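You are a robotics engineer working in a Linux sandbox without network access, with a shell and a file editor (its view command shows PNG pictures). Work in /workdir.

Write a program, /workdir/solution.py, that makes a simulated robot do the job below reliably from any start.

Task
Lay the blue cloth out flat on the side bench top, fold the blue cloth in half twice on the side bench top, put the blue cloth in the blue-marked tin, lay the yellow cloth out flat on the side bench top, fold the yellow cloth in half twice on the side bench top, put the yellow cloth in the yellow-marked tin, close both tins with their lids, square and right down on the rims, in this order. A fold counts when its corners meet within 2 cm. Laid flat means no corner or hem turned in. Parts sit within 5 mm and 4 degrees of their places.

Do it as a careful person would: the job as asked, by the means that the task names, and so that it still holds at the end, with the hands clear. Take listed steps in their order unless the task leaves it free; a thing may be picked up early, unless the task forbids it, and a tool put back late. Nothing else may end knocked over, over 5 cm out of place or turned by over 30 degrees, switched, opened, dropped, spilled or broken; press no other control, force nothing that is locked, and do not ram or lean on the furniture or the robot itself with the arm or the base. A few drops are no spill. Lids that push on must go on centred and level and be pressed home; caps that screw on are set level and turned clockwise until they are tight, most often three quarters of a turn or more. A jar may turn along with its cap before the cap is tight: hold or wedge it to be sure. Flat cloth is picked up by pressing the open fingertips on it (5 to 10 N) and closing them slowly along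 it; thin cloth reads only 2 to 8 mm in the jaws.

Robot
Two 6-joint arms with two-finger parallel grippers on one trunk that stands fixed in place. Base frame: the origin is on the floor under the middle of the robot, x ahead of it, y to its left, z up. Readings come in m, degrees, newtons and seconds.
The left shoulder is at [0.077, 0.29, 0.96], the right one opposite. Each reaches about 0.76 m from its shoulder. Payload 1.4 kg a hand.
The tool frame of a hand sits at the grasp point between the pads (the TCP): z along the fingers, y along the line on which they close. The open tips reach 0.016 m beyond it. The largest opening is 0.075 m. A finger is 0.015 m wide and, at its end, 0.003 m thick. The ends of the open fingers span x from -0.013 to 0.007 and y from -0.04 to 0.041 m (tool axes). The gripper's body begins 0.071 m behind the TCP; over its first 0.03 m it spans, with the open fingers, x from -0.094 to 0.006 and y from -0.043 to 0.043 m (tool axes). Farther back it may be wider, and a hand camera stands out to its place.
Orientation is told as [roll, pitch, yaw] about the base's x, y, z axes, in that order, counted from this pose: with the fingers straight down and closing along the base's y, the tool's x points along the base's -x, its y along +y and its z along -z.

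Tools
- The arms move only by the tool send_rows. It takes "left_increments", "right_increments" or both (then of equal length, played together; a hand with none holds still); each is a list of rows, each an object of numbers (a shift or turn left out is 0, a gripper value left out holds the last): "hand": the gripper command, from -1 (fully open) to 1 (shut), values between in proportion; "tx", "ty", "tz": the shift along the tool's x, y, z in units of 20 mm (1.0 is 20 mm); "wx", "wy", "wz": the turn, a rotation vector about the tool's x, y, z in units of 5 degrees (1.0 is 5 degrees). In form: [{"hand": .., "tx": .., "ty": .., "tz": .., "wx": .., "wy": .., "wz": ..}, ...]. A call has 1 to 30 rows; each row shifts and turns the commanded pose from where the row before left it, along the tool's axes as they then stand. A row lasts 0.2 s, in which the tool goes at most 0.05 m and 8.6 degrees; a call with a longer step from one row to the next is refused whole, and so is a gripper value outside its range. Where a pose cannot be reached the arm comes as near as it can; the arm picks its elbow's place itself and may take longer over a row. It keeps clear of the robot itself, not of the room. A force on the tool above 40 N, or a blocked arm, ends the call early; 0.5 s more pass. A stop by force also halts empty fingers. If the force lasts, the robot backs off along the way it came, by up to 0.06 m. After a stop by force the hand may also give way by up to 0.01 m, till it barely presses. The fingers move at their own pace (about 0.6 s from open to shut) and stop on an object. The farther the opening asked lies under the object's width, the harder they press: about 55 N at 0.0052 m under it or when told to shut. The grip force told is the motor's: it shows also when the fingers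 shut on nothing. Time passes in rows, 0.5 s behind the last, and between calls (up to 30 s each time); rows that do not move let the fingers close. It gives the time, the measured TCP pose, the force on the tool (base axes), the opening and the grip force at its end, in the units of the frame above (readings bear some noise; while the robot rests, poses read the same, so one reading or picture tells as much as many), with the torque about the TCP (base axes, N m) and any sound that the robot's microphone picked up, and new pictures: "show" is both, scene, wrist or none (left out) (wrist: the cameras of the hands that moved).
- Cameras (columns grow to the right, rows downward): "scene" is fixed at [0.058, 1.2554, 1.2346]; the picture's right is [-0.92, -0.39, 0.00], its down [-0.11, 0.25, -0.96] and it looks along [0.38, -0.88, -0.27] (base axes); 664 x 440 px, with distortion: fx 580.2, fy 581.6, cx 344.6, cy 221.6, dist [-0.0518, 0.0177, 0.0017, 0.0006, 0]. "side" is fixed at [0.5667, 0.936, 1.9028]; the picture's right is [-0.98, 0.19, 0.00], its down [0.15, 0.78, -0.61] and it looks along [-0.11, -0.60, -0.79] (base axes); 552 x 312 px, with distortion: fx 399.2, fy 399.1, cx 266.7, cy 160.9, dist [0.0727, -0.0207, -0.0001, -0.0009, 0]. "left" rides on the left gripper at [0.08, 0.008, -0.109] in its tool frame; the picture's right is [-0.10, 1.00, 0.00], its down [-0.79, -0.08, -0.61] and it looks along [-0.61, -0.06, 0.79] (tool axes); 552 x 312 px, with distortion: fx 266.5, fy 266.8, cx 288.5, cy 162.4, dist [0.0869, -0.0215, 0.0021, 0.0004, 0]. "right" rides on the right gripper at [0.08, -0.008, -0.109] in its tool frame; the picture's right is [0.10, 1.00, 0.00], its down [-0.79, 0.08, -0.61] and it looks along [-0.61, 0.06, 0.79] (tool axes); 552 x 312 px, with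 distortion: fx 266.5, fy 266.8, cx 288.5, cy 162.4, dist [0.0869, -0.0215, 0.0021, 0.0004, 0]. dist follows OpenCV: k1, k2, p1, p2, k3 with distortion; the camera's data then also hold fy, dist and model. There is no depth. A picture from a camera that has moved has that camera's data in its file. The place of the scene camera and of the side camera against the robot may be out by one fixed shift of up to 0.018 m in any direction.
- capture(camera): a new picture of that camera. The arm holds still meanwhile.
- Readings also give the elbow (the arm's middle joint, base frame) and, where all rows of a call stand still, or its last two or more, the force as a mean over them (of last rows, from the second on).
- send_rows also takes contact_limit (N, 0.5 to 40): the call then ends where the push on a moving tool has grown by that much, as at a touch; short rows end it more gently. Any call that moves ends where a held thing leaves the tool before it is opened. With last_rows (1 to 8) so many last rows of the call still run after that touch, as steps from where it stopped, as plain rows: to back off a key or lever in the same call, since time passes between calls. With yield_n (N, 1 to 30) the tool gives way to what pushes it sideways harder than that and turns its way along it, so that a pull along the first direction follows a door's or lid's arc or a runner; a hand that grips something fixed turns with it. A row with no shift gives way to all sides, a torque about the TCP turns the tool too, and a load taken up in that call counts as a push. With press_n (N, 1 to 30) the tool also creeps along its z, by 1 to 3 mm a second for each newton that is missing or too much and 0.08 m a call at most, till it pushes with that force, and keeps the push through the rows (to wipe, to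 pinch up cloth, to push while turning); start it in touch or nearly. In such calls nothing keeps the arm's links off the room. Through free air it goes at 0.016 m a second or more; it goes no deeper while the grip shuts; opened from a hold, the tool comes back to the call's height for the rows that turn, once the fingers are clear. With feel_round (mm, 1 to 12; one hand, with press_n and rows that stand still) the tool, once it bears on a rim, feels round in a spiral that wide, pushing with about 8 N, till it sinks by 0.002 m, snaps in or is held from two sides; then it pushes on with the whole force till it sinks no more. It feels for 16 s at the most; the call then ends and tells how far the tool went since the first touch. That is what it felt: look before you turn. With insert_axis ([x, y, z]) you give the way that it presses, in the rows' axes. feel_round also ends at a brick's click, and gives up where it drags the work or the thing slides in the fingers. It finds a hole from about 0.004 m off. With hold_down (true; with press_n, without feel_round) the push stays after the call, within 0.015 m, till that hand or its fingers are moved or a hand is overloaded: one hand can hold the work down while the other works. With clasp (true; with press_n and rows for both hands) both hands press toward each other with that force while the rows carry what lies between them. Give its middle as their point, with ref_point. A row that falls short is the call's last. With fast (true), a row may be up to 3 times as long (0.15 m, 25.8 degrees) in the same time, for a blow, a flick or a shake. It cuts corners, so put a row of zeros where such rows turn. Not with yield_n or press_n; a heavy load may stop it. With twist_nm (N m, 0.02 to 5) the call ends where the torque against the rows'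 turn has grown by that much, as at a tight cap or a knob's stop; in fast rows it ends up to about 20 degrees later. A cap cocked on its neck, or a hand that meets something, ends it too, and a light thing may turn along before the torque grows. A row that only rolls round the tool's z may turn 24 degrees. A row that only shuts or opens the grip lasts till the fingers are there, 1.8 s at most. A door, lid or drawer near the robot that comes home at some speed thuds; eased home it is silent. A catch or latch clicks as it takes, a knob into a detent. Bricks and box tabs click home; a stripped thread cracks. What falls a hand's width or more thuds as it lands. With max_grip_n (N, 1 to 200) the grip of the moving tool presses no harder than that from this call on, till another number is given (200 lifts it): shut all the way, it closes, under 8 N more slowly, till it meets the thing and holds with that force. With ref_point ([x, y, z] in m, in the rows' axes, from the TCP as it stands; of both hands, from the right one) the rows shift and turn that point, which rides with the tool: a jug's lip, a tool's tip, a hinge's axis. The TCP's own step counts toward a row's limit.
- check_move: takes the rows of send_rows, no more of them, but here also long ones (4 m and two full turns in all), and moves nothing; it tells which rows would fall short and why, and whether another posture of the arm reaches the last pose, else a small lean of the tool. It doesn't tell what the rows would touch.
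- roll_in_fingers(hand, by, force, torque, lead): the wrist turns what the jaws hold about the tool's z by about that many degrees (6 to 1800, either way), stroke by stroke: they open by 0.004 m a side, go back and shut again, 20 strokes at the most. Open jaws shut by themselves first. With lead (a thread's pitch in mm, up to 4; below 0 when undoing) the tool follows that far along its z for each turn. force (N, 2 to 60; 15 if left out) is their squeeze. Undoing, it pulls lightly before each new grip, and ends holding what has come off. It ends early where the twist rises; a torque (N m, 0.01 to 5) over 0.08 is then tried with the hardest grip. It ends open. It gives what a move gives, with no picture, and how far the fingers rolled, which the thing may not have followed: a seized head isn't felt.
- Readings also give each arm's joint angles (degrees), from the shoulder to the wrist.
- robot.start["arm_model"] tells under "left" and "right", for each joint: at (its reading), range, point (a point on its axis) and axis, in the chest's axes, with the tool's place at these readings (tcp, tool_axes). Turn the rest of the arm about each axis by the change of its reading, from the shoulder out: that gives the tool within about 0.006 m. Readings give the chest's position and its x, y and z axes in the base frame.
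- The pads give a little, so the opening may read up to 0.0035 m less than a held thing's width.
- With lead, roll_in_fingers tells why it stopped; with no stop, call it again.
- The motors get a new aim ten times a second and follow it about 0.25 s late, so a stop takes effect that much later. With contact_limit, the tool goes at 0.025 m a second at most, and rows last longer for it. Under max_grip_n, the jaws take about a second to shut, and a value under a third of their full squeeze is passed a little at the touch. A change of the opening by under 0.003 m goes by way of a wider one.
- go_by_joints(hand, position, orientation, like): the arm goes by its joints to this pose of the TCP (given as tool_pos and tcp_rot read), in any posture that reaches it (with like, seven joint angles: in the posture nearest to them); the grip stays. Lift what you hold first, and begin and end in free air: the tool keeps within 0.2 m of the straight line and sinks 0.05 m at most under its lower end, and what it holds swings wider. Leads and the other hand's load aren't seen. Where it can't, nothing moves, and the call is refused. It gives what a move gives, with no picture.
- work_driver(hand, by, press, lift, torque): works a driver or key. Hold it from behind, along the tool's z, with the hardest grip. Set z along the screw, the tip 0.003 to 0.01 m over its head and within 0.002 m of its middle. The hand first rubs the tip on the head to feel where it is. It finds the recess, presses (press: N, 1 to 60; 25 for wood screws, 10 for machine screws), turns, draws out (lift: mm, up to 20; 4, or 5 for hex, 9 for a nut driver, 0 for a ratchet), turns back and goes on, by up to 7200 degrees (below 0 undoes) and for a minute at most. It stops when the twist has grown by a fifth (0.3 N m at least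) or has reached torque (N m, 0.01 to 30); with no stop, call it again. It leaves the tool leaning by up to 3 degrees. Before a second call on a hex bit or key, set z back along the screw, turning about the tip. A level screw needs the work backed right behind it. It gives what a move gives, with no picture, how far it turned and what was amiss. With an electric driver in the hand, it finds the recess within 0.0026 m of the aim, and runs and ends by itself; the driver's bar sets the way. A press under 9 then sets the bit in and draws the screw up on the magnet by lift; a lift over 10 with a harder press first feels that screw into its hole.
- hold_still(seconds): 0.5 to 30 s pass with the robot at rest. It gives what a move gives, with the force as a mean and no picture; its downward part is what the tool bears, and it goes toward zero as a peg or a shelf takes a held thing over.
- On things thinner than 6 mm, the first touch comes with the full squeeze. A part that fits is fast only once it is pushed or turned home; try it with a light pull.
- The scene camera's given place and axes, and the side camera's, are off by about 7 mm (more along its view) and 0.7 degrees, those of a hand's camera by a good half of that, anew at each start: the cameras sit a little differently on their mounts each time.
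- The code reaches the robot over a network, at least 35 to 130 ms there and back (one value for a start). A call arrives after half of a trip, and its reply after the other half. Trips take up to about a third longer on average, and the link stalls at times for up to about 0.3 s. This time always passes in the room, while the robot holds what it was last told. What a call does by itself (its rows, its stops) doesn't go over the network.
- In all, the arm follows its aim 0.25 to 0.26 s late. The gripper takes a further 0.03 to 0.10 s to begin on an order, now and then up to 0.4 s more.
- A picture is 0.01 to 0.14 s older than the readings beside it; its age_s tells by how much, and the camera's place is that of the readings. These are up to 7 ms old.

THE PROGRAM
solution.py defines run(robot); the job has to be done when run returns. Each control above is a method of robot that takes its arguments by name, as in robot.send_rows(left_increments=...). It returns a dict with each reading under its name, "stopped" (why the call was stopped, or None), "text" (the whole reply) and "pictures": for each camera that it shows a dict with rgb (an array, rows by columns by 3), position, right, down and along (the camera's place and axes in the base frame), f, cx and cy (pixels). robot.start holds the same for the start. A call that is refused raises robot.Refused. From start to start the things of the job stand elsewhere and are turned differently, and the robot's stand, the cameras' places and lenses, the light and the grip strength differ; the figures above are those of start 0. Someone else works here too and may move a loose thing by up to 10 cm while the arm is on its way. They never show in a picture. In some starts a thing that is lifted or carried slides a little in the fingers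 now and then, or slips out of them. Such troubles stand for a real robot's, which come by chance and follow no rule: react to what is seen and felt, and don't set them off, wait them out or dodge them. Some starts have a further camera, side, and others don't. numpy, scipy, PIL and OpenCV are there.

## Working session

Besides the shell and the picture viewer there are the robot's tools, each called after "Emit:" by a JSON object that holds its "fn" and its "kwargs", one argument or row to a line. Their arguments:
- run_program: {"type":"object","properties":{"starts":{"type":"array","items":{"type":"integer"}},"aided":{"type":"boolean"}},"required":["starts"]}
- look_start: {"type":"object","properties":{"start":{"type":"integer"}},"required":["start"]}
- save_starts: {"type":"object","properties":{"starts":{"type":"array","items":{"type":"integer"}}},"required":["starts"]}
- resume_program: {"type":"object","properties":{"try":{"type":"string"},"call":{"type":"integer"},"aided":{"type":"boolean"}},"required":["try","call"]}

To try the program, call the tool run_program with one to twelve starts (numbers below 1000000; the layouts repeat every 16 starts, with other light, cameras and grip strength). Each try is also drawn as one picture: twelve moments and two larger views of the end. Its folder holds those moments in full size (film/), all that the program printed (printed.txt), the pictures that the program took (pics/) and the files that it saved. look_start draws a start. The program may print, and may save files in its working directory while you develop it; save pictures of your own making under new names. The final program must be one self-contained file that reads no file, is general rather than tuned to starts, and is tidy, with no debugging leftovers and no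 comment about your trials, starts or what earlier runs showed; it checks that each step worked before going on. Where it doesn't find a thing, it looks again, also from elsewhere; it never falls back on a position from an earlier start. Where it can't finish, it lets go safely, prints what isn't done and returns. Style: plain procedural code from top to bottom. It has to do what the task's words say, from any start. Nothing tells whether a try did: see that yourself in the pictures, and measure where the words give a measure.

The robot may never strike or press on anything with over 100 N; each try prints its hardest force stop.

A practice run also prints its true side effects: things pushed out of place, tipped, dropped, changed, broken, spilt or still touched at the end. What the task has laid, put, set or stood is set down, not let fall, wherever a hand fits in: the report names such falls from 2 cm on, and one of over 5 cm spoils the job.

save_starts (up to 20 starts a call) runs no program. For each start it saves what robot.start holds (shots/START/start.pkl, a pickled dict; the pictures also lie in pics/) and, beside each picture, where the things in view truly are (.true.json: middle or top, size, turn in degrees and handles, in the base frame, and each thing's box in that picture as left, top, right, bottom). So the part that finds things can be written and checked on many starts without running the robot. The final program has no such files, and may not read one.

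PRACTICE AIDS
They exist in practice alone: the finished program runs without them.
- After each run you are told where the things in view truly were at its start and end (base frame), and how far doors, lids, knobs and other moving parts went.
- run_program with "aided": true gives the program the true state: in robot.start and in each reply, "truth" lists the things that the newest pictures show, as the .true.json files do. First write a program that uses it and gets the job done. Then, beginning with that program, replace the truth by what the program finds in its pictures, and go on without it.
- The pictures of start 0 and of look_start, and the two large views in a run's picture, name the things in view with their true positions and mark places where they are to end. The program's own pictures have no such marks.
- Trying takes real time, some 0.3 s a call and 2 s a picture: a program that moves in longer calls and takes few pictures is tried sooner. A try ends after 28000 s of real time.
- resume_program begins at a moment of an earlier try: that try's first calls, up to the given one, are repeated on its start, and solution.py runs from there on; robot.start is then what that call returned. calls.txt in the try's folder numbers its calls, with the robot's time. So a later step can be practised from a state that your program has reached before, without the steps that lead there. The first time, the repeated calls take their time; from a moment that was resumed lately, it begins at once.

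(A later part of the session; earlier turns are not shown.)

```bash
cd /workdir; cat dev/p4_hold.py
```

```text
# ---------------------------------------------------------------- pinching cloth

PINCH_GAP = 0.034
PINCH_PUSH = 6.0  # friction adds about 3 N
MARGIN = 0.007  # from the cloth's edge to a fingertip


def clear_of_tins(pose):
    centres, radii = ball_centres(pose), HAND_BALLS[:, 3]
    low = centres[:, 2] - radii < STATE["bench_z"] + TIN_HEIGHT + 0.005
    return not in_tins(centres[low], radii[low] + 0.005).any()


def closing_pose(grip, part, height=0.0):
    """The pose when the jaws have shut by this part.

    Two fingers on the cloth close evenly and pinch up its top layer. In a scoop the inner finger
    stays and pins all layers, and the hand tilts to keep the outer one on the bench, under their hems.
    """
    outer, inner = grip["bite"]
    if not grip["layers"]:
        return tip_pose((outer + inner) / 2, height, grip["rotation"])
    gap = distance(outer, inner) * (1 - part)
    tilt = min(np.arctan2(0.001 + 0.00065 * grip["layers"], gap) - 2.7 * DEG, 7 * DEG)
    pose = tip_pose(inner + (outer - inner) * (1 - part) / 2, height + np.sin(tilt) * gap / 2, grip["rotation"])
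    return leant(pose, tilt, heading(inner - outer))


def find_bite(grip, mask):
    """The places (outer, inner) of the two fingertips nearest to the grip's target, or None."""
    points, target = grip["points"], grip["target"]
    across = toward(grip["yaw"] + np.pi / 2)
    if grip["layers"]:
        strip = (points[mask & (np.abs(cross(points - target, across)) < 0.008)] - target) @ across
        if len(strip) < 600:
            return None
        way = -np.sign(strip.mean())
        edge = target + way * across * np.percentile(way * strip, 99)
        return edge + way * across * 0.012, edge - way * across * (grip["gap"] - 0.003)
    depth = ndimage.distance_transform_edt(mask) * MAP_STEP
    rows, columns = np.round(across * grip["gap"] / 2 / MAP_STEP).astype(int)
    room = np.minimum(np.roll(depth, (rows, columns), (0, 1)), np.roll(depth, (-rows, -columns), (0, 1)))
    spot = points.reshape(-1, 2)[np.where(room >= MARGIN, np.linalg.norm(points - target, axis=2), 1).argmin()]
    if distance(spot, target) > 0.025 + grip["gap"] / 2:
        return None
    return sorted([spot + across * grip["gap"] / 2, spot - across * grip["gap"] / 2], key=lambda tip: distance(tip, target))


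def make_grip(hand, shape, target, yaw, layers=0, least_lean=-21, gap=PINCH_GAP):
    """The most upright pinch with this yaw next to the target (a scoop, if layers are given), or None."""
    row, column = np.round((target - shape["points"][0, 0]) / MAP_STEP).astype(int)
    near = np.s_[max(row - 90, 0):row + 90, max(column - 90, 0):column + 90]
    grip = dict(points=shape["points"][near], mask=shape["mask"][near], target=target, yaw=yaw, gap=gap, layers=layers)
    grip["bite"] = find_bite(grip, grip["mask"])
    if grip["bite"] is None or in_tins(np.array(grip["bite"]), 0.022).any():
        return None
    return upright(hand, grip, least_lean)


def upright(hand, grip, least_lean=-21):
    """The grip with the most upright rotation at which the hand reaches its bite, or None."""
    for lean in sorted(range(least_lean, 43, 3), key=abs):
        grip.update(rotation=attitude(grip["yaw"], lean * DEG), cost=abs(lean * DEG) + distance(grip["bite"][0], grip["target"]) / 0.02)
        poses = closing_pose(grip, 1), closing_pose(grip, 0, 0.04)
        if all(leeway(hand, pose) > DEG for pose in poses) and clear_of_tins(poses[0]):
            return grip
    return None


def yaw_across(hand, spot, way):
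    """The handier of the two yaws at which the jaws close along this way."""
    out = heading(spot - ARMS[hand]["base"][:2])
    return out + wrap(heading(way) + np.pi / 2 - out, np.pi)


def find_grips(hand, shape, target):
    """All ways for the hand to pinch the cloth next to the target."""
    yaws = heading(target - ARMS[hand]["base"][:2]) + np.arange(-105, 106, 15) * DEG
    return [grip for yaw in yaws if (grip := make_grip(hand, shape, target, yaw))]


def holds(hand):
    return STATE["reply"][hand + "_finger_gap"] > 0.0004


def follow_edge(grip, own, bare):
    """Shift the grip's target and mask to where the cloth's edge shows now; tell whether it was found."""
    row, column = np.round((grip["target"] - grip["points"][0, 0]) / MAP_STEP).astype(int) + 60
    pattern = np.pad(grip["mask"] - 0.5, 60)[row - 25:row + 26, column - 25:column + 26]
    pattern = np.where(pattern > 0, 1 / max((pattern > 0).sum(), 1), -1 / max((pattern <= 0).sum(), 1)) / 2
    area = np.pad(own * 1.0 - bare, 60)[row - 60:row + 61, column - 60:column + 61]
    score = cv2.matchTemplate(area.astype(np.float32), pattern.astype(np.float32), cv2.TM_CCORR)
    shifts = np.indices(score.shape) - 35
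    shift = shifts.reshape(2, -1)[:, (score - 0.004 * np.hypot(*shifts)).argmax()]
    print("   follow", shift, "%.2f" % score.max())
    mask = ndimage.shift(grip["mask"], shift, order=0, mode="nearest")
    grip.update(target=grip["target"] + shift * MAP_STEP, mask=grown(mask, 15) & ~bare & (mask | own))
    return score.max() > 0.45


def approach(hand, colour, grip):
    """Look at the place from close by and bring the open fingertips just over it."""
    rotation, spot = grip["rotation"], np.mean(grip["bite"], axis=0)
    if not (travel({hand: within_reach(hand, tip_pose(spot, 0.08, rotation))}, gaps={hand: OPEN})
            and move({hand: within_reach(hand, tip_pose(spot - 0.03 * toward(grip["yaw"]), 0.058, rotation))}, rest=2)):
        return False
    view = look(hand)
    level = np.dstack([grip["points"], np.full(grip["mask"].shape, STATE["bench_z"] + 0.001)])
    found = follow_edge(grip, *(sample(view, mask, level) > 0.5 for mask in cloth_and_ground(view, colour)))
    bite = find_bite(grip, grip["mask"]) if found else None
    if bite is None:
        print("the cloth isn't where it was seen")
        return False
    grip["bite"] = bite
    high, low = closing_pose(grip, 0, 0.05), closing_pose(grip, 0, 0.018)
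    play({hand: straight(aimed(hand), high, 2) + straight(high, low, 3)}, gaps={hand: distance(*bite)}, rest=2)
    settle({hand: low}, 0.002)
    return not cut_short()


def shut_on(grips):
    """Press the fingertips down and shut them slowly; return the hands that got nothing, open and lifted again."""
    parts = np.linspace(0, 1, 11).repeat(2)  # the jaws don't follow steps of under 3 mm
    push = PINCH_PUSH + 3 * any(grip["layers"] for grip in grips.values())
    paths = {hand: straight(aimed(hand), closing_pose(grip, 0), 5) + [closing_pose(grip, part) for part in parts]
             for hand, grip in grips.items()}
    gaps = {hand: distance(*grip["bite"]) * np.r_[np.ones(5), 1 - parts] for hand, grip in grips.items()}
    slants = {hand: 0.2 * unit(grip["bite"][1] - grip["bite"][0]) for hand, grip in grips.items() if grip["layers"]}
    done = play(paths, gaps, [0, 0, 0, 0, 0, push / 2, push], slants, rest=3, free=False)
    for _ in range(4):  # a ply that slides in the closing jaws ends the call
        if done or "left the tool" not in cut_short():
            break
        k = max(5, min(np.abs(gaps[hand] - STATE["reply"][hand + "_finger_gap"]).argmin() for hand in grips))
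        done = play({hand: paths[hand][k:] for hand in grips}, {hand: gaps[hand][k:] for hand in grips}, push, slants, rest=3, free=False)
    for hand in grips:
        DEV(hand, grips[hand])
    if done:
        move({hand: here(hand, 0.012) for hand in grips}, stride=0.005, rest=2)
    missed = [hand for hand in grips if not (done and holds(hand))]
    if missed:
        play({hand: [closing_pose(grips[hand], part, 0.001 * grips[hand]["layers"]) for part in (1, 1, 0.8, 0.6, 0.4, 0.2, 0)] for hand in missed},
             {hand: gaps[hand][0] * np.r_[0, np.linspace(0, 1, 6)] for hand in missed}, push=PINCH_PUSH / 3 * done, free=False)
        rise(missed, 0.06, stride=0.02)
    return missed


def pinch(colour, grips):
    """Pinch the cloth with one hand or with both at once, trying again with a wider bite where it fails."""
    missed = list(grips)
    for _ in range(3):
        if not all(approach(hand, colour, grips[hand]) for hand in missed):
            return False
        missed = shut_on({hand: grips[hand] for hand in missed})
        if not missed:
            return all(holds(hand) for hand in grips)
        for hand in missed:
            grips[hand]["gap"] += 0.007
    return False


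def release(shifts, gap=PINCH_GAP, push=0.0):
    """Open the fingers while the hands shift, which smooths the pinched cloth out, and lift them."""
    play({hand: [aimed(hand)] * 2 + straight(aimed(hand), (aimed(hand)[0] + np.r_[shift, 0], aimed(hand)[1]), 10)
          for hand, shift in shifts.items()},
         gaps={hand: np.r_[0, np.linspace(0, gap, 10)] for hand in shifts}, push=[push / 2, push], rest=1, free=False)
    rise(shifts, 0.08, stride=0.02)


def carry(route, stride=0.025, **options):
    """Move the hands in step through a list of their poses; tell whether they still hold cloth."""
    paths = {hand: [] for hand in route[0]}
    last = {hand: aimed(hand) for hand in paths}
    for goals in map(apart, route):
        count = max(steps_between(last[hand], goals[hand], stride) for hand in paths)
        for poses in zip(*(straight(last[hand], goals[hand], count) for hand in paths)):
            for hand, pose in apart(dict(zip(paths, poses))).items():
                paths[hand].append(pose)
        last = goals
    return play(paths, free=False, **options) and all(holds(hand) for hand in paths)


def here(hand, height, shift=0.0):
    """The hand's present pose, with the fingertips at this height and shifted."""
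    return tip_pose(tip_of(aimed(hand))[:2] + shift, height, aimed(hand)[1])


def work_spot(colour, depth=CLOTH, wanted=0.02):
    """The middle of a place for cloth of this depth: near the robot, between the tins and the other cloth."""
    x = max(STATE["near"] + 0.03 + depth / 2, ARMS["left"]["base"][0] + 0.335)
    lowest = max(tin[1] for tin in STATE["tins"].values()) + TIN / 2 + CLOTH / 2 + 0.045
    y = max(wanted, lowest + 0.035)
    for other, outline in STATE["cloths"].items():
        beside = outline[np.abs(outline[:, 0] - x) < depth / 2 + 0.04]
        if other != colour and len(beside):
            y = min(y, beside[:, 1].min() - CLOTH / 2 - 0.04)
    return np.array([x, max(y, lowest)])


def set_down(colour):
    """Lower cloth that the hands may still hold on to the free part of the bench and let go."""
    shut = [hand for hand in HANDS if ARMS[hand]["gap"] == 0]
    if not shut:
        return
    tips = np.array([tip_of(measured(hand)) for hand in shut])
    if any(holds(hand) for hand in shut):
        if tips[:, 2].max() > STATE["bench_z"] + 0.1:
            shift = work_spot(colour) - tips[:, :2].mean(0)
            carry([{hand: here(hand, 0.22, shift) for hand in shut}])
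        carry([{hand: here(hand, 0.02) for hand in shut}])
    release({hand: np.zeros(2) for hand in shut})


# ---------------------------------------------------------------- holding an edge with both hands

def jaws(grip):
    """Where the fingertips meet."""
    return tip_of(closing_pose(grip, 1))[:2]


def tilted_away(hand, grips):
    """The pose in which a hand that holds its grip leaves room for the other one, or None."""
    grip, other = grips[hand], grips[OTHER[hand]]
    for lean in range(0, 46, 6):
        pose = within_reach(hand, leant(closing_pose(grip, 1, 0.006), lean * DEG, heading(jaws(other) - jaws(grip))))
        if leeway(hand, pose) > 0 and clear_of_tins(pose) and all(
                clearance({hand: pose, OTHER[hand]: tip_pose(jaws(other) - back * toward(other["yaw"]), height, other["rotation"])})
                > ARM_ROOM for back, height in ((0, 0), (0, 0.08), (0.03, 0.058))):
            return pose
    return None


def plan_hold(shape, edges):
    """The best grips on the two ends of one of the edges (cost, end, end, shortfall), or None.

    The edge is to be turned to run along y. Then the hands have the plan's rotations, and the edge
    faces along x (way +1) or against it (way -1). Jaws that close along the corners' diagonals leave the fewest waves.
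    """
    options, known = [], {}
    for cost, first, last, shortfall in edges:
        for ends, shift in (((first, last), shortfall / 2), ((last, first), -shortfall / 2)):
            twist = wrap(np.pi / 2 - heading(ends[0] - ends[1]))
            way = 1 if cross(ends[0] - ends[1], shape["middle"] - ends[1]) > 0 else -1
            if abs(twist) > 115 * DEG:
                continue
            keys = [(hand, *end) for hand, end in zip(HANDS, ends)]
            for key in set(keys) - set(known):
                known[key] = find_grips(key[0], shape, np.array(key[1:]))
            for pair in itertools.product(*(known[key] for key in keys)):
                wanted = np.array([grip["yaw"] + twist for grip in pair])
                yaws = np.clip(wanted, -55 * DEG, 55 * DEG)
                effort = (2 * abs(wanted - yaws) + 1.2 * abs(yaws - np.array([-45, 45]) * way * DEG)).sum()
                options.append(dict(cost=cost + (effort + sum(grip["cost"] for grip in pair) + abs(twist)) / 2,
                                    grips=dict(zip(HANDS, pair)), yaws=yaws, way=way, shift=shift))
    for plan in sorted(options, key=lambda plan: plan["cost"])[:300]:
        for first in HANDS:
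            if tilted_away(first, plan["grips"]):
                return dict(plan, first=first, rotations=dict(zip(HANDS, map(attitude, plan["yaws"]))))
    return None


def pinch_in_turn(colour, plan):
    grips, first = plan["grips"], plan["first"]
    return pinch(colour, {first: grips[first]}) and carry([{first: tilted_away(first, grips) or here(first, 0.006)}]) \
        and pinch(colour, {OTHER[first]: grips[OTHER[first]]})


def span():
    return distance(*(tip_of(measured(hand)) for hand in HANDS))


def edge_at(plan, x, y, height, lean=0.0):
    """Poses of the hands that hold the edge along y, with its middle at x, y."""
    return {hand: leant(tip_pose([x, y + SIDE[hand] * plan["width"] / 2], height, plan["rotations"][hand]), lean, 0) for hand in HANDS}


def hang(plan, x, y, height):
    """Lift the pinched edge to this place and turn it to run along y."""
    first, last = {hand: here(hand, 0.05) for hand in HANDS}, edge_at(plan, x, y, height)
    route = [first]
    for k, poses in enumerate(zip(*(straight(first[hand], last[hand], 4) for hand in HANDS))):
        left, right = (tip_of(pose)[:2] for pose in poses)
        route.append({hand: tip_pose((left + right) / 2 + SIDE[hand] * unit(left - right) * plan["width"] / 2,
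                                     height * (0.55, 0.8, 0.95, 1)[k], pose[1]) for hand, pose in zip(HANDS, poses)})
    return carry(route, rest=3)


def slip_off(shifts):
    """Open the fingers just above the cloth, so that scooped hems unfold, and draw the hands outward and up."""
    move({hand: here(hand, 0.014, shift * 0.3) for hand, shift in shifts.items()}, gaps={hand: 0.022 for hand in shifts},
         stride=0.004, rest=2, free=False)
    move({hand: within_reach(hand, here(hand, 0.035, shift * 0.7)) for hand, shift in shifts.items()}, stride=0.01, free=False)
    rise(shifts, 0.08)


def pull_taut(plan, x, y, height):
    """Draw the hands apart until the hanging edge holds them back; return the y of its middle, or None."""
    while plan["width"] < 1.3 * CLOTH:
        plan["width"] += 0.016
        middle = y + max(plan["width"] - CLOTH, 0) / 2
        if not carry([edge_at(plan, x, middle, height)], stride=0.004, rest=2):
            return None
        if span() < plan["width"] - 0.011:
            break
    print("taut at %.3f of %.3f" % (span(), plan["width"]))
    plan["width"] = span() + 0.004
    return y + max(plan["width"] - CLOTH + 0.03, 0) / 2
```

```bash
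cd /workdir; cat dev/p5_flat.py dev/p6_fold.py
```

```text
# ---------------------------------------------------------------- laying flat

ROUNDS = 14


def spread(plan, middle):
    """Lift the cloth by the held edge, pull that taut and lay the cloth down, trailing behind it."""
    way, high = plan["way"], CLOTH + 0.03
    first, last = middle[0] - way * (CLOTH / 2 + 0.07), middle[0] + way * (CLOTH / 2 - 0.015)
    if way > 0:
        first = max(first, STATE["near"] - 0.03, ARMS["left"]["base"][0] + 0.18)
    plan["width"] = span()
    y = hang(plan, first, middle[1] + max(plan["width"] - CLOTH, 0) / 2, high) and pull_taut(plan, first, middle[1], high)
    if y in (False, None) or not carry([edge_at(plan, x, y, height) for x, height in (
            (first + way * 0.01, 0.225), (first + way * 0.06, 0.2), (first + way * 0.12, 0.165), (last - way * 0.025, 0.025),
            (last - way * 0.008, 0.011), (last - way * 0.003, 0.005), (last, 0))], stride=0.02):
        return False
    release({hand: (plan["rotations"][hand] @ grip["rotation"].T @ np.r_[unit(grip["bite"][0] - grip["bite"][1]), 0])[:2] * 0.7 * PINCH_GAP
             for hand, grip in plan["grips"].items()}, push=4)
    return True


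def draw_out(colour, shape):
    """Lift the heap by a corner, or else by a tip of it, and trail it over the free part of the bench."""
    corners, (vertices, bend) = find_corners(shape), find_vertices(shape)
    options = [(grip["cost"] + 2 * (k not in corners) + (not shape["hem"][k]) + STATE["chance"].uniform(0, 0.7)
                + tried_before(grip["target"]), grip)
               for k in list(vertices[bend[vertices] > 0]) + list(range(0, len(bend), 80))
               for grip in find_grips("left", shape, shape["outline"][k])]
    if not options:
        return False
    grip = min(options, key=lambda option: option[0])[1]
    STATE["tried"].append(grip["target"])
    if not pinch(colour, {"left": grip}):
        return False
    tail, head = work_spot(colour) + [0.05, -0.1], work_spot(colour) + [-0.04, 0.17]
    rotation = attitude(np.clip(yaw_of(aimed("left")[1]), -50 * DEG, 20 * DEG))
    top = tip_pose(tail, 0.33, rotation)
    up = [here("left", 0.05), here("left", 0.2, (shape["middle"] - grip["target"]) / 2), straight(here("left", 0.33), top, 2)[0], top]
    down = [tip_pose(tail + (head - tail) * part, height, rotation) for part, height in ((0.2, 0.25), (0.9, 0.03), (1, 0.008))]
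    if not (carry([{"left": pose} for pose in up], stride=0.03, rest=3) and carry([{"left": pose} for pose in down])):
        return False
    release({"left": unit(head - tail) * PINCH_GAP / 2})
    return True


def tried_before(target):
    """The extra cost of a target for the attempts that have just failed near it."""
    return 1.5 * sum(distance(target, tried) < 0.03 for tried in STATE["tried"])


def rated_edges(shape):
    """Pairs of outline points to spread the cloth by, the best first: ends of a hem, or tips far apart."""
    outline, corners, (vertices, bend) = shape["outline"], find_corners(shape), find_vertices(shape)
    pairs = []
    for first, last in find_hems(shape):
        length = (last - first) % len(outline) * 0.001
        if 0.13 < length < 1.1 * CLOTH:
            loose = [k not in corners for k in (first, last)]
            pairs.append((max(CLOTH - length, 0) / 0.025 + 1.5 * sum(loose), first, last, (CLOTH - length) * (loose[1] - loose[0])))
    for a, b in itertools.combinations(vertices[bend[vertices] > 0], 2):
        if distance(outline[a], outline[b]) > 0.16:
            pairs.append((10 - 8 * distance(outline[a], outline[b]) + sum(k not in corners for k in (a, b)), a, b, 0))
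    return sorted([(cost + STATE["chance"].uniform(0, 0.7) + tried_before(outline[a]) + tried_before(outline[b]),
                    outline[a], outline[b], *rest) for cost, a, b, *rest in pairs], key=lambda edge: edge[0])


def find_quad(shape):
    """Corners of the four-sided figure that fits the outline: near right, far right, far left, near left."""
    outline = shape["outline"]
    middle, _, angle = cv2.minAreaRect(outline.astype(np.float32))
    sides = []
    for normal in wrap(angle * DEG, np.pi / 2) + np.array([2, 3, 0, 1]) * np.pi / 2:
        out, along = (outline - middle) @ toward(normal), (outline - middle) @ toward(normal + np.pi / 2)
        sides.append(fit_line(outline[out.max() - out < np.minimum(along.max() - np.abs(along) - 0.01, out.max())]))
    return np.array([meeting(sides[k], sides[(k + 1) % 4]) for k in range(4)])


def off_outline(shape, points):
    return np.linalg.norm(shape["outline"] - points[:, None], axis=2).min(1)


def corner_indices(shape):
    """Indices of the outline's farthest points along its diagonals: near right, far right, far left, near left."""
    quad = find_quad(shape)
    return [(shape["outline"] @ diagonal(quad, k)).argmax() for k in range(4)]


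def diagonal(quad, k):
    return unit(unit(quad[k] - quad[k - 1]) + unit(quad[k] - quad[(k + 1) % 4]))


def flawed_corners(shape):
    """The corners of a spread cloth that are blunt, show no seams or end a side that is too short."""
    quad, corners = find_quad(shape), corner_indices(shape)
    sides = np.linalg.norm(shape["outline"][corners] - shape["outline"][np.roll(corners, 1)], axis=1)
    seams = np.array([min(shape["seam"].take(k + way * np.arange(8, 30), mode="wrap").mean() for way in (1, -1)) for k in corners])
    print("flat? area %.2f hem %.2f" % (shape["area"] / CLOTH ** 2, shape["hem"].mean()), np.round(sides * 1e3), np.round(off_outline(shape, quad) * 1e3), np.round(seams, 1))
    return np.nonzero((np.minimum(sides, np.roll(sides, -1)) < CLOTH - 0.011) | (off_outline(shape, quad) > 0.01) | (seams < 0.3))[0]


def smooth_corner(shape, k, knead):
    """Hold the cloth down with one finger and stroke a corner outward with the other.

    To knead, the stroking finger first draws the corner inward, which unrolls what is turned under.
    """
    hand, corner, way = HANDS[int(k < 2)], shape["outline"][corner_indices(shape)[k]], diagonal(find_quad(shape), k)
    inner = corner - way * 0.058
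    grip = upright(hand, dict(target=corner, bite=(inner + way * OPEN, inner), yaw=yaw_across(hand, corner, way), layers=0))
    if grip is None or in_tins(grip["bite"][0], 0.02):
        return
    gaps = np.r_[np.linspace(0.048, 0.018, 7), np.linspace(0.018, 0.073, 11)] if knead else np.linspace(0.013, 0.073, 12)
    path = [leant(tip_pose(inner + way * gap / 2, 0, grip["rotation"]), 0.6 * DEG, heading(way)) for gap in gaps]
    high, low = (within_reach(hand, (path[0][0] + up * UP, path[0][1])) for up in (0.08, 0.02))
    if travel({hand: high}, gaps={hand: gaps[0]}) and move({hand: low}, stride=0.02, rest=1):
        play({hand: straight(aimed(hand), path[0], 5) + path[:1] * 2 + path}, {hand: np.r_[[gaps[0]] * 7, gaps]},
             [0, 0, 0, 0, 0, PINCH_PUSH / 2, PINCH_PUSH], rest=1, free=False)
        print("  smoothed", k, knead, fingers(hand, inner, -way))
    rise([hand], 0.04, stride=0.01)


def lay_flat(colour):
    """Spread and smooth the cloth until it lies flat; return its footprint, or None."""
    smoothed = 0
    for _ in range(ROUNDS):
        shape = survey_cloth(colour)
        DEV("state")
        if shape is None:
            return None
        if shape["area"] > 0.86 * CLOTH ** 2:
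            flaws = flawed_corners(shape)
            if not len(flaws) and shape["area"] > 0.95 * CLOTH ** 2:
                return shape
            if smoothed < 2:
                for k in flaws if len(flaws) else range(4):
                    smooth_corner(shape, k, (smoothed + V["knead"]) % 2)
                park(["right"])
                smoothed += 1
                continue
        smoothed, plan = 0, plan_hold(shape, rated_edges(shape)[:8])
        if plan is None:
            done = draw_out(colour, shape)
        else:
            print("plan: way", plan["way"], "cost %.1f" % plan["cost"], "yaws", np.round(plan["yaws"] / DEG))
            STATE["tried"] += [grip["target"] for grip in plan["grips"].values()]
            done = pinch_in_turn(colour, plan) and spread(plan, work_spot(colour) + [0, plan["shift"]])
        set_down(colour)
        park(["right"])
        if done:
            STATE["cloths"][colour], STATE["tried"] = around(work_spot(colour), 0.16), []
    return None


# ---------------------------------------------------------------- folding

def outline_corners(shape):
    return shape["outline"][corner_indices(shape)]


def first_fold(colour, shape):
    """Lift the cloth by the middles of its side hems, so that it hangs doubled, and lay it down with the corners trailing."""
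    corners, grips = outline_corners(shape), {}
    for hand, ends in zip(HANDS, (corners[[3, 2]], corners[[0, 1]])):
        middle = shape["outline"][np.linalg.norm(shape["outline"] - ends[:, None], axis=2).max(0).argmin()]
        grips[hand] = make_grip(hand, shape, middle, heading(ends[1] - ends[0]) - SIDE[hand] * np.pi / 2, least_lean=15)
    if not (all(grips.values()) and pinch(colour, grips)):
        return False
    plan = dict(width=span(), rotations={hand: turn((-SIDE[hand] * np.pi / 2 - grip["yaw"]) * UP) @ grip["rotation"]
                                         for hand, grip in grips.items()})
    x, y = work_spot(colour, CLOTH / 2, 0.04) + [0.035, 0]
    y = carry([{hand: here(hand, 0.13) for hand in HANDS}, edge_at(plan, x - 0.18, y, 0.135)], stride=0.02, rest=1) \
        and pull_taut(plan, x - 0.18, y, 0.135)
    rep("hang")
    if y in (False, None) or not carry([edge_at(plan, x - back, y, up, -lean * V["roll"] * DEG) for back, up, lean in (
            (0.175, 0.115, 0), (0.09, 0.085, 0), (0.03, 0.03, 0.8), (0.012, 0.012, 1), (0, 0.008, 1))], stride=0.012):
        return False
    rep("laid")
    slip_off({hand: np.array([0.025, 0]) for hand in HANDS})
    rep("fold1")
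    return True


def lift_edge(hand, colour, shape, first, last, layers, part, gap):
    """Scoop up the edge between two corners with all its layers; return the grip, or None."""
    grip = make_grip(hand, shape, first + part * (last - first), heading(last - first), layers, gap=gap)
    for _ in range(3 if grip else 0):
        if not pinch(colour, {hand: grip}):
            return None
        outer, inner = grip["bite"]
        inward = unit(inner - outer)
        if not carry([{hand: here(hand, 0.05, inward * 0.02)}], stride=0.012, rest=2):
            return None
        view = look(hand)
        strip = np.array([[above(outer + inward * depth + unit(first - last) * aside, 0.001) for depth in np.arange(0.012, 0.034, 0.002)]
                          for aside in np.arange(-0.02, 0.04, 0.002)])
        cloth, bare = (sample(view, mask, strip).mean() for mask in cloth_and_ground(view, colour))
        print("left behind: cloth %.2f bare %.2f gap %.1f" % (cloth, bare, STATE["reply"][hand + "_finger_gap"] * 1e3))
        rep("lifted")
        if cloth < 0.25 * bare:
            return grip
        carry([{hand: tip_pose(inner + inward * 0.006, 0.005, grip["rotation"])}], stride=0.012)
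        release({hand: -inward * 0.015})
    return None


def second_fold(colour, shape):
    """Turn the right half over on to the left one; the hand rolls so that the hems unfold as it lets go."""
    corners = outline_corners(shape)
    grip = lift_edge("left", colour, shape, corners[0], corners[1], 2, V["f2"], PINCH_GAP)
    if grip is None:
        return False
    start = grip["bite"][1]
    way = unit(corners[3] - corners[0])
    length = 2 * ((corners[0] + corners[3]) / 2 - start) @ way + 0.006
    rotation = attitude(heading(way) - np.pi / 2)
    route = [{"left": leant(tip_pose(start + way * ahead, up, rotation), roll * DEG, heading(-way))} for ahead, up, roll in (
        (0.055, 0.075, 5), (length / 2, 0.088, 20), (length - 0.055, 0.078, 35), (length - 0.022, 0.052, 45),
        (length - 0.004, 0.025, 45), (length, 0.01, 45), (length + 0.022, 0.03, 45), (length + 0.022, 0.08, 10))]
    if not carry(route[:-2], stride=0.012, rest=1):
        return False
    rep("over")
    move({"left": here("left", 0.016)}, gaps={"left": 0.02}, rest=2, free=False)
    carry(route[-2:], stride=0.012)
    rep("fold2")
    return True


def stow(colour, shape):
    """Take the folded cloth by its last fold and trail it into its tin."""
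    corners = outline_corners(shape)
    park(["left"])
    grip = lift_edge("right", colour, shape, corners[0], corners[1], 4, V["f4"], V["g4"])
    if grip is None:
        return False
    spot = STATE["tins"][colour] - [(0.5 - V["f4"]) * CLOTH / 2, 0]
    rotation = within_reach("right", tip_pose(spot, 0.01, attitude(0)))[1]
    route = [{"right": tip_pose(spot + [0, aside], up, rotation)} for aside, up in (
        (0.12, 0.14), (0.055, 0.11), (0.025, 0.085), (0, 0.06), (-0.025, 0.032), (-0.04, 0.012))]
    if not carry([{"right": here("right", 0.1, [0, 0.02])}, {"right": here("right", 0.14, [0, 0.02])}, route[0]], stride=0.02, rest=3):
        return False
    rep("hang")
    look("right")
    if not carry(route[1:], stride=0.01, rest=1):
        return False
    rep("in")
    look("right")
    slip_off({"right": np.array([0, -0.012])})
    rep("stowed")
    return True
```

```bash
cd /workdir; cat dev/p3_cloth.py; cat dev/rec.py dev/x_flat.py
```

```text
# ---------------------------------------------------------------- seeing cloth

CLOTH = 0.235  # side of a cloth
TIN, TIN_HEIGHT = 0.168, 0.04
MAP_STEP = 0.001
SEAM = {"blue": 0.04, "yellow": 0.025}  # least contrast of the seam along a hem


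def cloth_pixels(view, colour):
    """Mask of the pixels that are more than half cloth of this colour."""
    red, green, blue = np.moveaxis(np.log(cv2.GaussianBlur(view["rgb"].astype(np.float32), (0, 0), 0.8) + 4), 2, 0)
    half = blue - red > 0.03 if colour == "blue" else green - blue > 0.66
    return half & grown(opened(tint(view, colour), 2), 3)


def cloth_and_ground(view, colour, inside_tin=False):
    """Masks of the pixels that show this cloth and of those that show what it lies on."""
    clear = ~grown(ARMS[view["hand"]]["fingers"], 7)
    own = cloth_pixels(view, colour)
    ground = grown(opened((tint(view, "wood") | tint(view, COLOURS[colour == "blue"])) & ~own, 2), 5) | inside_tin
    return own & clear, ground & ~own & clear


def in_tins(points, margin):
    """Mask of the points that lie over a tin or within the margin of one."""
    a, b = STATE["tins"].values()
    along = unit(b - a)
    off = points[..., :2] - (a + b) / 2
    return (np.abs(off @ along) < (distance(a, b) + TIN) / 2 + margin) & (np.abs(off @ [-along[1], along[0]]) < TIN / 2 + margin)


def find_bench(views):
    """Note the bench's nearest and farthest x."""
    points = grid(np.mean(list(STATE["tins"].values()), axis=0) + [0, 0.1], 0.45, 0.004)
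    wood = sum(sample(view, tint(view, "wood"), points) for view in views)
    seen = sum(sample(view, ~ARMS[view["hand"]]["fingers"], points) for view in views)
    top = blobs(opened((wood > 0.6 * seen) & (seen > 1.5), 3), 1)[0]
    rows = np.nonzero(top.sum(1) > 20)[0]
    STATE["near"], STATE["far"] = points[rows[0], 0, 0], points[rows[-1], 0, 0]


def cloth_shape(views, colour, middle, half=0.26, height=0.001, step=MAP_STEP, inside_tin=False):
    """The cloth's footprint as the views agree on it, or None."""
    points = grid(middle, half, step, height)
    cloth, bare = np.sum([[sample(view, mask, points) for mask in cloth_and_ground(view, colour, inside_tin)] for view in views], axis=0)
    share = cloth / np.maximum(cloth + bare, 0.9)
    mask = cv2.GaussianBlur(share, (0, 0), 0.8) > 1 - 0.5 / np.sqrt(np.maximum(cloth + bare, 1))
    parts = blobs(closed(mask, 3) & (in_tins(points, 0.0) == inside_tin), 0.0008 / step ** 2)
    if not parts:
        return None
    contour = max(cv2.findContours(parts[0].astype(np.uint8), cv2.RETR_EXTERNAL, cv2.CHAIN_APPROX_NONE)[0], key=len)[:, 0]
    ring = ndimage.gaussian_filter1d(points[contour[:, 1], contour[:, 0], :2], 1.0, axis=0, mode="wrap")
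    ring = np.vstack([ring, ring[:1]])
    length = np.r_[0, np.cumsum(np.linalg.norm(np.diff(ring, axis=0), axis=1))]
    outline = np.stack([np.interp(np.arange(0, length[-1], 0.001), length, ring[:, k]) for k in (0, 1)], -1)
    filled = ndimage.binary_fill_holes(parts[0])
    return dict(outline=outline, points=points[..., :2], mask=filled, area=filled.sum() * step ** 2,
                middle=points[filled][:, :2].mean(0), bare=bare)


def cross(a, b):
    return a[..., 0] * b[..., 1] - a[..., 1] * b[..., 0]


def fit_line(points):
    """A point on the best line, its direction from the first point to the last, and the scatter about it."""
    middle = points.mean(0)
    way = np.linalg.svd(points - middle, full_matrices=False)[2][0]
    return middle, way * np.sign(way @ (points[-1] - points[0])), cross(points - middle, way).std()


def meeting(a, b):
    """Where two lines (point, direction) meet."""
    return a[0] + a[1] * cross(b[0] - a[0], b[1]) / (cross(a[1], b[1]) or 1e-9)


def along_ring(values, width, axis=0):
    return ndimage.gaussian_filter1d(np.asarray(values, float), width, axis=axis, mode="wrap")


def stitch_brightness(view, colour):
    """A picture in which the pale thread stands out from the cloth."""
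    return np.log(view["rgb"] @ ([0.6, 0.4, 0.0] if colour == "blue" else [0.0, 0.3, 0.7]) + 5)


def stitching(view, colour, outline):
    """For each point of the outline, the contrast of a hem's seam just inside it, and how well the view shows that."""
    tangent = np.roll(outline, -4, 0) - np.roll(outline, 4, 0)
    inward = np.c_[-tangent[:, 1], tangent[:, 0], np.zeros(len(outline))] / np.linalg.norm(tangent, axis=1)[:, None]
    points = np.c_[outline, np.full(len(outline), STATE["bench_z"] + 0.001)]
    depths = np.arange(-0.008, 0.008, 0.0005)[:, None, None]
    cloth = cloth_pixels(view, colour)
    edge = along_ring(0.008 - sample(view, cloth, points + depths * inward).sum(0) * 0.0005, 2)
    across = points + (depths + 0.006 + edge[:, None]) * inward
    shown = sample(view, ~grown(ARMS[view["hand"]]["fingers"], 5), across).min(0) * (np.abs(edge) < 0.007)
    profile = along_ring(sample(view, stitch_brightness(view, colour), across), 4, axis=1)
    ridge = (profile[11:19] - np.maximum(profile[6:14], profile[16:24])).max(0)
    way = view["place"] - points
    return ridge, ndimage.minimum_filter1d(shown, 13, mode="wrap") * way[:, 2] * 0.25 ** 3 / (way * way).sum(1) ** 2


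def read_hems(shape, views, colour):
    """Mark the points of the outline that are hem and not fold."""
    ridge, weight = np.array([stitching(view, colour, shape["outline"]) for view in views]).transpose(1, 0, 2)
    shape["shown"] = weight.sum(0)
    shape["seam"] = (np.clip(ridge / SEAM[colour], -1, 3) * weight).sum(0) / (shape["shown"] + 0.01)
    shape["hem"] = shape["seam"] > 0.8


def find_vertices(shape):
    """Indices of the outline's kinks, and the angle by which it turns left at each of its points."""
    outline = shape["outline"]
    ahead, behind = np.roll(outline, -12, 0) - outline, outline - np.roll(outline, 12, 0)
    bend = along_ring(np.arctan2(cross(behind, ahead), (ahead * behind).sum(1)), 1)
    size = np.abs(bend)
    return np.nonzero((size > 35 * DEG) & (size == ndimage.maximum_filter1d(size, 17, mode="wrap")))[0], bend


def find_corners(shape):
    """Indices of the cloth's own corners on the outline: two hems meet there at about a right angle."""
    vertices, bend = find_vertices(shape)
    return [k for k in vertices if 60 * DEG < bend[k] < 112 * DEG
            and all(shape["hem"].take(k + way * np.arange(8, 20), mode="wrap").mean() > 0.5 for way in (1, -1))]


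def find_hems(shape):
    """Stretches (first index, last index) of the outline that run along one hem."""
    count = len(shape["outline"])
    hem = ndimage.grey_closing(shape["hem"].astype(np.uint8), 19, mode="wrap") > 0
    hem[find_vertices(shape)[0]] = False
    breaks = np.nonzero(~hem)[0]
    return [(first, last) for first, last in zip(breaks, np.roll(breaks, -1)) if (last - first) % count > 30]


def plan_views(hand, targets, count, sharp):
    """Poses from which the hand's camera sees the targets steeply and from different sides; sharp asks for near ones."""
    rng = STATE["chance"]
    middle = (targets.min(0) + targets.max(0)) / 2
    points = np.c_[targets, np.full(len(targets), STATE["bench_z"])]
    out = heading(middle - ARMS[hand]["base"][:2])
    clear = np.pad(~grown(ARMS[hand]["fingers"], 25)[12:-12, 12:-12], 12).astype(np.float32)
    options = []
    for _ in range(2500):
        aim = above(middle + rng.uniform(0, 0.7) * (targets[rng.integers(len(targets))] - middle), 0)
        upright = aim, attitude(out + rng.uniform(-100, 100) * DEG, rng.uniform(-36, 10) * DEG)
        rotation = leant(upright, max(rng.uniform(-20, 45), 0) * DEG, out)[1]
        pose = viewing_pose(hand, aim, rng.uniform(0.21, 0.45), rotation, rng.uniform(-0.36, -0.2))
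        if pose[0][2] < STATE["bench_z"] + CLEAR + 0.005 or leeway(hand, pose) < 2.5 * DEG:
            continue
        view = dict(ARMS[hand]["lens"])
        view["place"], view["axes"] = lens_pose(hand, pose)
        reach = np.linalg.norm(view["place"] - points, axis=1)
        steep = (view["place"][2] - aim[2]) / reach
        options.append((pose, view["place"], sample(view, clear, points[None])[0] * steep * (0.21 / reach) ** (1.5 if sharp else 0.3)))
        if len(options) == 250:
            break
    poses, places, wanted = [], [], np.ones(len(targets))
    for _ in range(count if options else 0):
        pose, place, seen = max(options, key=lambda o: (o[2] @ wanted) * (0.1 + min([0.12] + [distance(o[1], p) for p in places])))
        poses.append(pose)
        places.append(place)
        wanted *= np.exp(-2.5 * seen)
    poses.sort(key=lambda pose: solve(hand, pose)[5])
    return poses if ARMS[hand]["joints"][5] < 0 else poses[::-1]


def views_of(hand, targets, count, sharp=False):
    return [look(hand) for pose in plan_views(hand, targets, count, sharp) if travel({hand: pose}, gaps={hand: OPEN}, rest=2)]


def around(middle, radius):
    return np.array([middle[:2] + radius * toward(angle) for angle in np.arange(0, 360, 20) * DEG])


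def survey_cloth(colour, height=0.001):
    """Look at the cloth until all of its outline has been seen from close by."""
    targets, views, shape = STATE["cloths"][colour], [], None
    for count in (2, 3, 2, 2):
        views += views_of("left", targets, count, shape is not None)
        middle, rough = (targets.mean(0), True) if shape is None else (shape["middle"], False)
        shape = cloth_shape(views, colour, middle, height=height) if views else None
        if shape is None:
            search_bench()
            targets = STATE["cloths"][colour]
            continue
        read_hems(shape, views, colour)
        STATE["cloths"][colour] = targets = shape["outline"][::20]
        if not rough:
            targets = shape["outline"][shape["shown"] < 0.05][::8]
            if len(targets) < 8:
                break
    return shape


def find_cloths(views):
    """Note roughly where the cloths lie."""
    middle = np.mean(list(STATE["tins"].values()), axis=0)
    for colour in COLOURS:
        shape = cloth_shape(views, colour, middle + [0, 0.35], 0.5, 0.01, 0.004)
        if shape is not None:
            STATE["cloths"][colour] = shape["outline"][::25]


def search_bench():
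    """Sweep the left hand's camera along the bench for the cloths."""
    x = (STATE["near"] + STATE["far"]) / 2
    y = max(tin[1] for tin in STATE["tins"].values())
    find_cloths([view for spot in ([x - 0.1, y + 0.3], [x - 0.1, y + 0.52], [x + 0.08, y + 0.5])
                 for view in views_of("left", around(np.array(spot), 0.15), 1)])

# ================= DEV ONLY =================
import os, pickle, time, sys, traceback, builtins, copy
REC = dict(views=[], calls=[], notes=[])
START = int(os.getcwd().split('start')[-1].split('_')[0]) if 'start' in os.getcwd() else -1
_T0 = time.time()
def print(*a, **k):
    with open('log.txt', 'a') as f:
        builtins.print('[%d %.0fs %.0fr]' % (len(REC['calls']), STATE['reply']['time'] if 'reply' in STATE else 0, time.time() - _T0), *a, file=f)
np.set_printoptions(precision=3, suppress=True, linewidth=200)
class Rec:
    def __init__(s, robot): s.r = robot; s.start = robot.start; s.Refused = robot.Refused
    def __getattr__(s, name):
        def call(**k):
            try: out = getattr(s.r, name)(**k)
            except s.r.Refused:
                print('refused',name); raise
            REC['calls'].append(dict(name=name, out={a: b for a, b in out.items() if a not in ('pictures', 'text', 'truth')}, cmd={h:ARMS[h]['command'] for h in ARMS},by=[f.name for f in traceback.extract_stack()[-6:-1]]))
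            if name == 'capture': REC['truth'] = out.get('truth')
            for line in out['text'].splitlines():
                if 'sound' in line or 'heard' in line or 'short' in line: print('   >>', line[:200])
            return out
        return call
_look = look
def keep(v, tag):
    d = {k: x for k, x in v.items() if k != 'rgb'}
    d.update(png=cv2.imencode('.png', v['rgb'])[1], tag=tag, colour=STATE.get('colour'), truth=REC.get('truth'), call=len(REC['calls']), time=STATE['reply']['time']); v['id'] = d['id'] = len(REC['views']); REC['views'].append(d)
def look(hand, tag=None):
    v = _look(hand); v['truth'] = REC.get('truth')
    keep(v, tag or '/'.join(f.name for f in traceback.extract_stack()[-4:-1] if f.name[0] != '<')); return v
def snap(cam, tag=''):
    v = dict(STATE['robot'].capture(camera=cam)['pictures'][cam]); v['hand'] = cam; keep(v, tag); return v
def truth(name, cam='side', tag=None):
    for c in (cam, 'scene'):
        if c not in STATE['robot'].start['pictures'] and c == 'side' and not REC.get('resumed'): continue
        if tag: snap(c, tag)
        else: STATE['robot'].capture(camera=c)
        t = [t for t in REC['truth'] or [] if t['name'] == name]
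        if t: return t if 'lid' in name else t[0]
def mark(name):
    STATE['reply'] = STATE['robot'].hold_still(seconds=0.5)
    n = len(REC['calls']) + REC.get('base', 0)
    pickle.dump(dict(ARMS=ARMS, STATE={k: v for k, v in STATE.items() if k not in ('robot', 'survey')}, n=n), open(f'mark_{n}.pkl', 'wb')); print('MARK', name, n)
def restore(robot, path):
    d = pickle.load(open('/workdir/runs/' + path, 'rb')); ARMS.update(d['ARMS']); STATE.update(d['STATE'], robot=robot); STATE.setdefault('tried',[]); STATE.setdefault('lids',{}); STATE.setdefault('closed',[]); REC.update(base=d['n'], resumed=True)
def dump():
    print('cpu %.0f'%time.process_time())
    pickle.dump(dict(REC, ARMS=ARMS, STATE={k: v for k, v in STATE.items() if k not in ('robot', 'survey')}), open('data.pkl', 'wb'))
def frame_fix(robot):
    T={t['name']:t for t in robot.start.get('truth') or []}
    if 'blue-marked tin' not in T or 'yellow-marked tin' not in T: return
    a,b=(np.array(T[c+'-marked tin']['top'][:2]) for c in COLOURS); p,q=(STATE['tins'][c] for c in COLOURS)
    R=turn(UP*(heading(q-p)-heading(b-a)))[:2,:2]; STATE['fix']=(R,(p+q)/2-R@(a+b)/2)
def mine(P):
    P=np.array(P,float); R,t=STATE['fix']; return np.concatenate([P[...,:2]@R.T+t,P[...,2:]-0.73],-1)
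def DEV(tag,grip=None):
    t=truth(STATE['colour']+' cloth',tag=None if grip is not None else tag,cam='side' if grip is not None else 'scene') if 'fix' in STATE else None
    c=np.full((4,3),np.nan) if t is None else mine(t['own_corners'])
    if grip is not None:
        d=np.linalg.norm(c[:,:2]-grip['target'],axis=1); r=STATE['reply']
        print('  pinch',tag,np.round(grip['target'],2),'yaw %.0f lean %.0f'%(grip['yaw']/DEG,np.arccos(-grip['rotation'][2,2]*.99999)/DEG),'corner',d.argmin(),'off %.0f'%(d.min()*1e3),fingers(tag,grip['bite'][1] if grip['layers'] else np.mean(grip['bite'],0),unit(grip['bite'][1]-grip['bite'][0])))
    elif t is not None and tag!='taut': print(tag,'open',t['lies_open'],'top %.0f'%((t['top_z']-.73)*1e3),'sides',np.round(np.linalg.norm(c-np.roll(c,1,0),axis=1)*1e3),'diag',np.round(np.linalg.norm(c[:2]-c[2:],axis=1)*1e3),'z',np.round(c[:,2]*1e3))
    return t
_cloth_shape=cloth_shape
def cloth_shape(views,*a,**k):
    s=_cloth_shape(views,*a,**k); REC.setdefault('shapes',[]).append(([v.get('id') for v in views],a,k,sys._getframe(1).f_code.co_name)); return s
def begin(robot):
    set_up(robot); calibrate(); frame_fix(robot); find_bench(STATE['survey']); park(['right']); search_bench(); print('bench',STATE['near'],STATE['far'],{c:o.mean(0) for c,o in STATE['cloths'].items()}); mark('cal')
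def rep(tag):
    n=STATE['colour']+' cloth'; t=truth(n,cam='scene',tag=tag) or truth(n) or truth(n,cam='right')
    if not t: return print(tag,'no truth')
    c=mine(t['own_corners'])*1e3; d=np.linalg.norm(c[:,None]-c,axis=2); I=lambda v:str(np.round(v).astype(int).tolist()).replace(' ','')
    if d.max()>130:
        P=min([((0,1),(3,2)),((0,3),(1,2))],key=lambda P:d[P[0]]+d[P[1]]); P=sorted(P,key=lambda p:-c[p[0],1]); s='pairs '+' '.join('%.0f %s+%s'%(d[p],I(c[p[0]]),I(c[p[1]]-c[p[0]])) for p in P)
    else: s='all %.0f at %s %s'%(d.max(),I(c.mean(0)[:2]),I(c-np.r_[c.mean(0)[:2],0]))
    print(tag,s,'top %.0f'%((t['top_z']-.73)*1e3),t.get('lies_open'),*[I((tip_of(measured(h))-above([0,0],0))*1e3)+'%.1f'%(STATE['reply'][h+'_finger_gap']*1e3) for h in HANDS if ARMS[h]['gap']==0])
    return t
def MARK(plan):
    STATE['plan']=plan; rep('pinched'); mark('pinched'); return True
def variant():
    import fcntl
    with open('/workdir/dev/queue.txt','r+') as f:
        fcntl.flock(f,fcntl.LOCK_EX); L=f.read().splitlines(); f.seek(0); f.truncate(); f.write('\n'.join(L[1:]))
    print('VARIANT',L[0]); return eval('dict(%s)'%L[0])
def fingers(hand,origin,inward):
    p=measured(hand); r=STATE['reply']; g=r[hand+'_finger_gap']; y=p[1][:,1]*np.sign(p[1][:2,1]@inward); t=tip_of(p)-above(origin,0)
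    o,i=t-y*g/2,t+y*g/2; F=np.array(r[hand+'_contact_force']); T=np.array(r[hand+'_ft_torque'])
    return 'gap %.1f tilt %.1f outer %.0f,%.1f inner %.0f,%.1f F %.0f,%.0f T %.2f'%(g*1e3,np.arcsin(y[2])/DEG,o[:2]@inward*1e3,o[2]*1e3,i[:2]@inward*1e3,i[2]*1e3,F[:2]@inward,F[2],T[:2]@[inward[1],-inward[0]])
def LREP(tag,grip,colour=None):
    lid=composed(measured('right'),inverse(grip)); T={}
    for cam in ('right','left'):
        STATE['robot'].capture(camera=cam)
        for t in REC['truth'] or []: T.setdefault(t['name'],[]).append(t)
        if 'square tin lid' in T and 'strapped tin pair' in T: break
    if 'square tin lid' not in T: return print(tag,'no truth')
    t=min(T['square tin lid'],key=lambda t:distance(mine(t['centre']),lid[0])); c=lid[0]+lid[1][:,2]*.0175-above([0,0],0); r=STATE['reply']
    s='%s true-mine %s yaw %.1f tilt %s gap %.1f F %s'%(tag,np.round((mine(t['centre'])-c)*1e3),wrap(t['yaw']*DEG+heading(STATE['fix'][0][:,0])-heading(lid[1][:,0]),np.pi/2)/DEG,t['tilt'],r['right_finger_gap']*1e3,np.round(r['right_contact_force']))
    if colour and 'strapped tin pair' in T:
        p=T['strapped tin pair'][0]; q=np.array(p['centre'][:2])+toward(p['yaw']*DEG+np.pi/2)*(.091 if colour=='yellow' else -.091)
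        s+=' | off tin %s z %.0f yaw %.0f pair %s %s'%(np.round((t['centre'][:2]-q)*1e3),(t['centre'][2]-.7475)*1e3,wrap(t['yaw']-p['yaw'],90),p['centre'][:2],p['yaw'])
    print(s)

ROUNDS=10
def chain_of(colour):
    STATE['colour']=colour; print('COLOUR',colour,V)
    STATE['shape']=shape=lay_flat(colour); mark('flat')
    if shape is None or not first_fold(colour,shape): return
    park(['right']); STATE['shape']=shape=survey_cloth(colour); mark('fold1')
    if not second_fold(colour,shape): return
    STATE['shape']=shape=survey_cloth(colour); mark('fold2')
    ok=stow(colour,shape); views_of('right',around(STATE['tins'][colour],0.08),3,True); mark('stowed'); del STATE['cloths'][colour]; park(['right'])
    return ok
V=dict(knead=START%2,roll=(0,25)[START//2%2],f2=(.3,.42)[START//4%2],f4=(.35,.5)[START%2],g4=(.034,.046)[START//2%2])
def run(robot):
    begin(robot); chain_of('blue')
```

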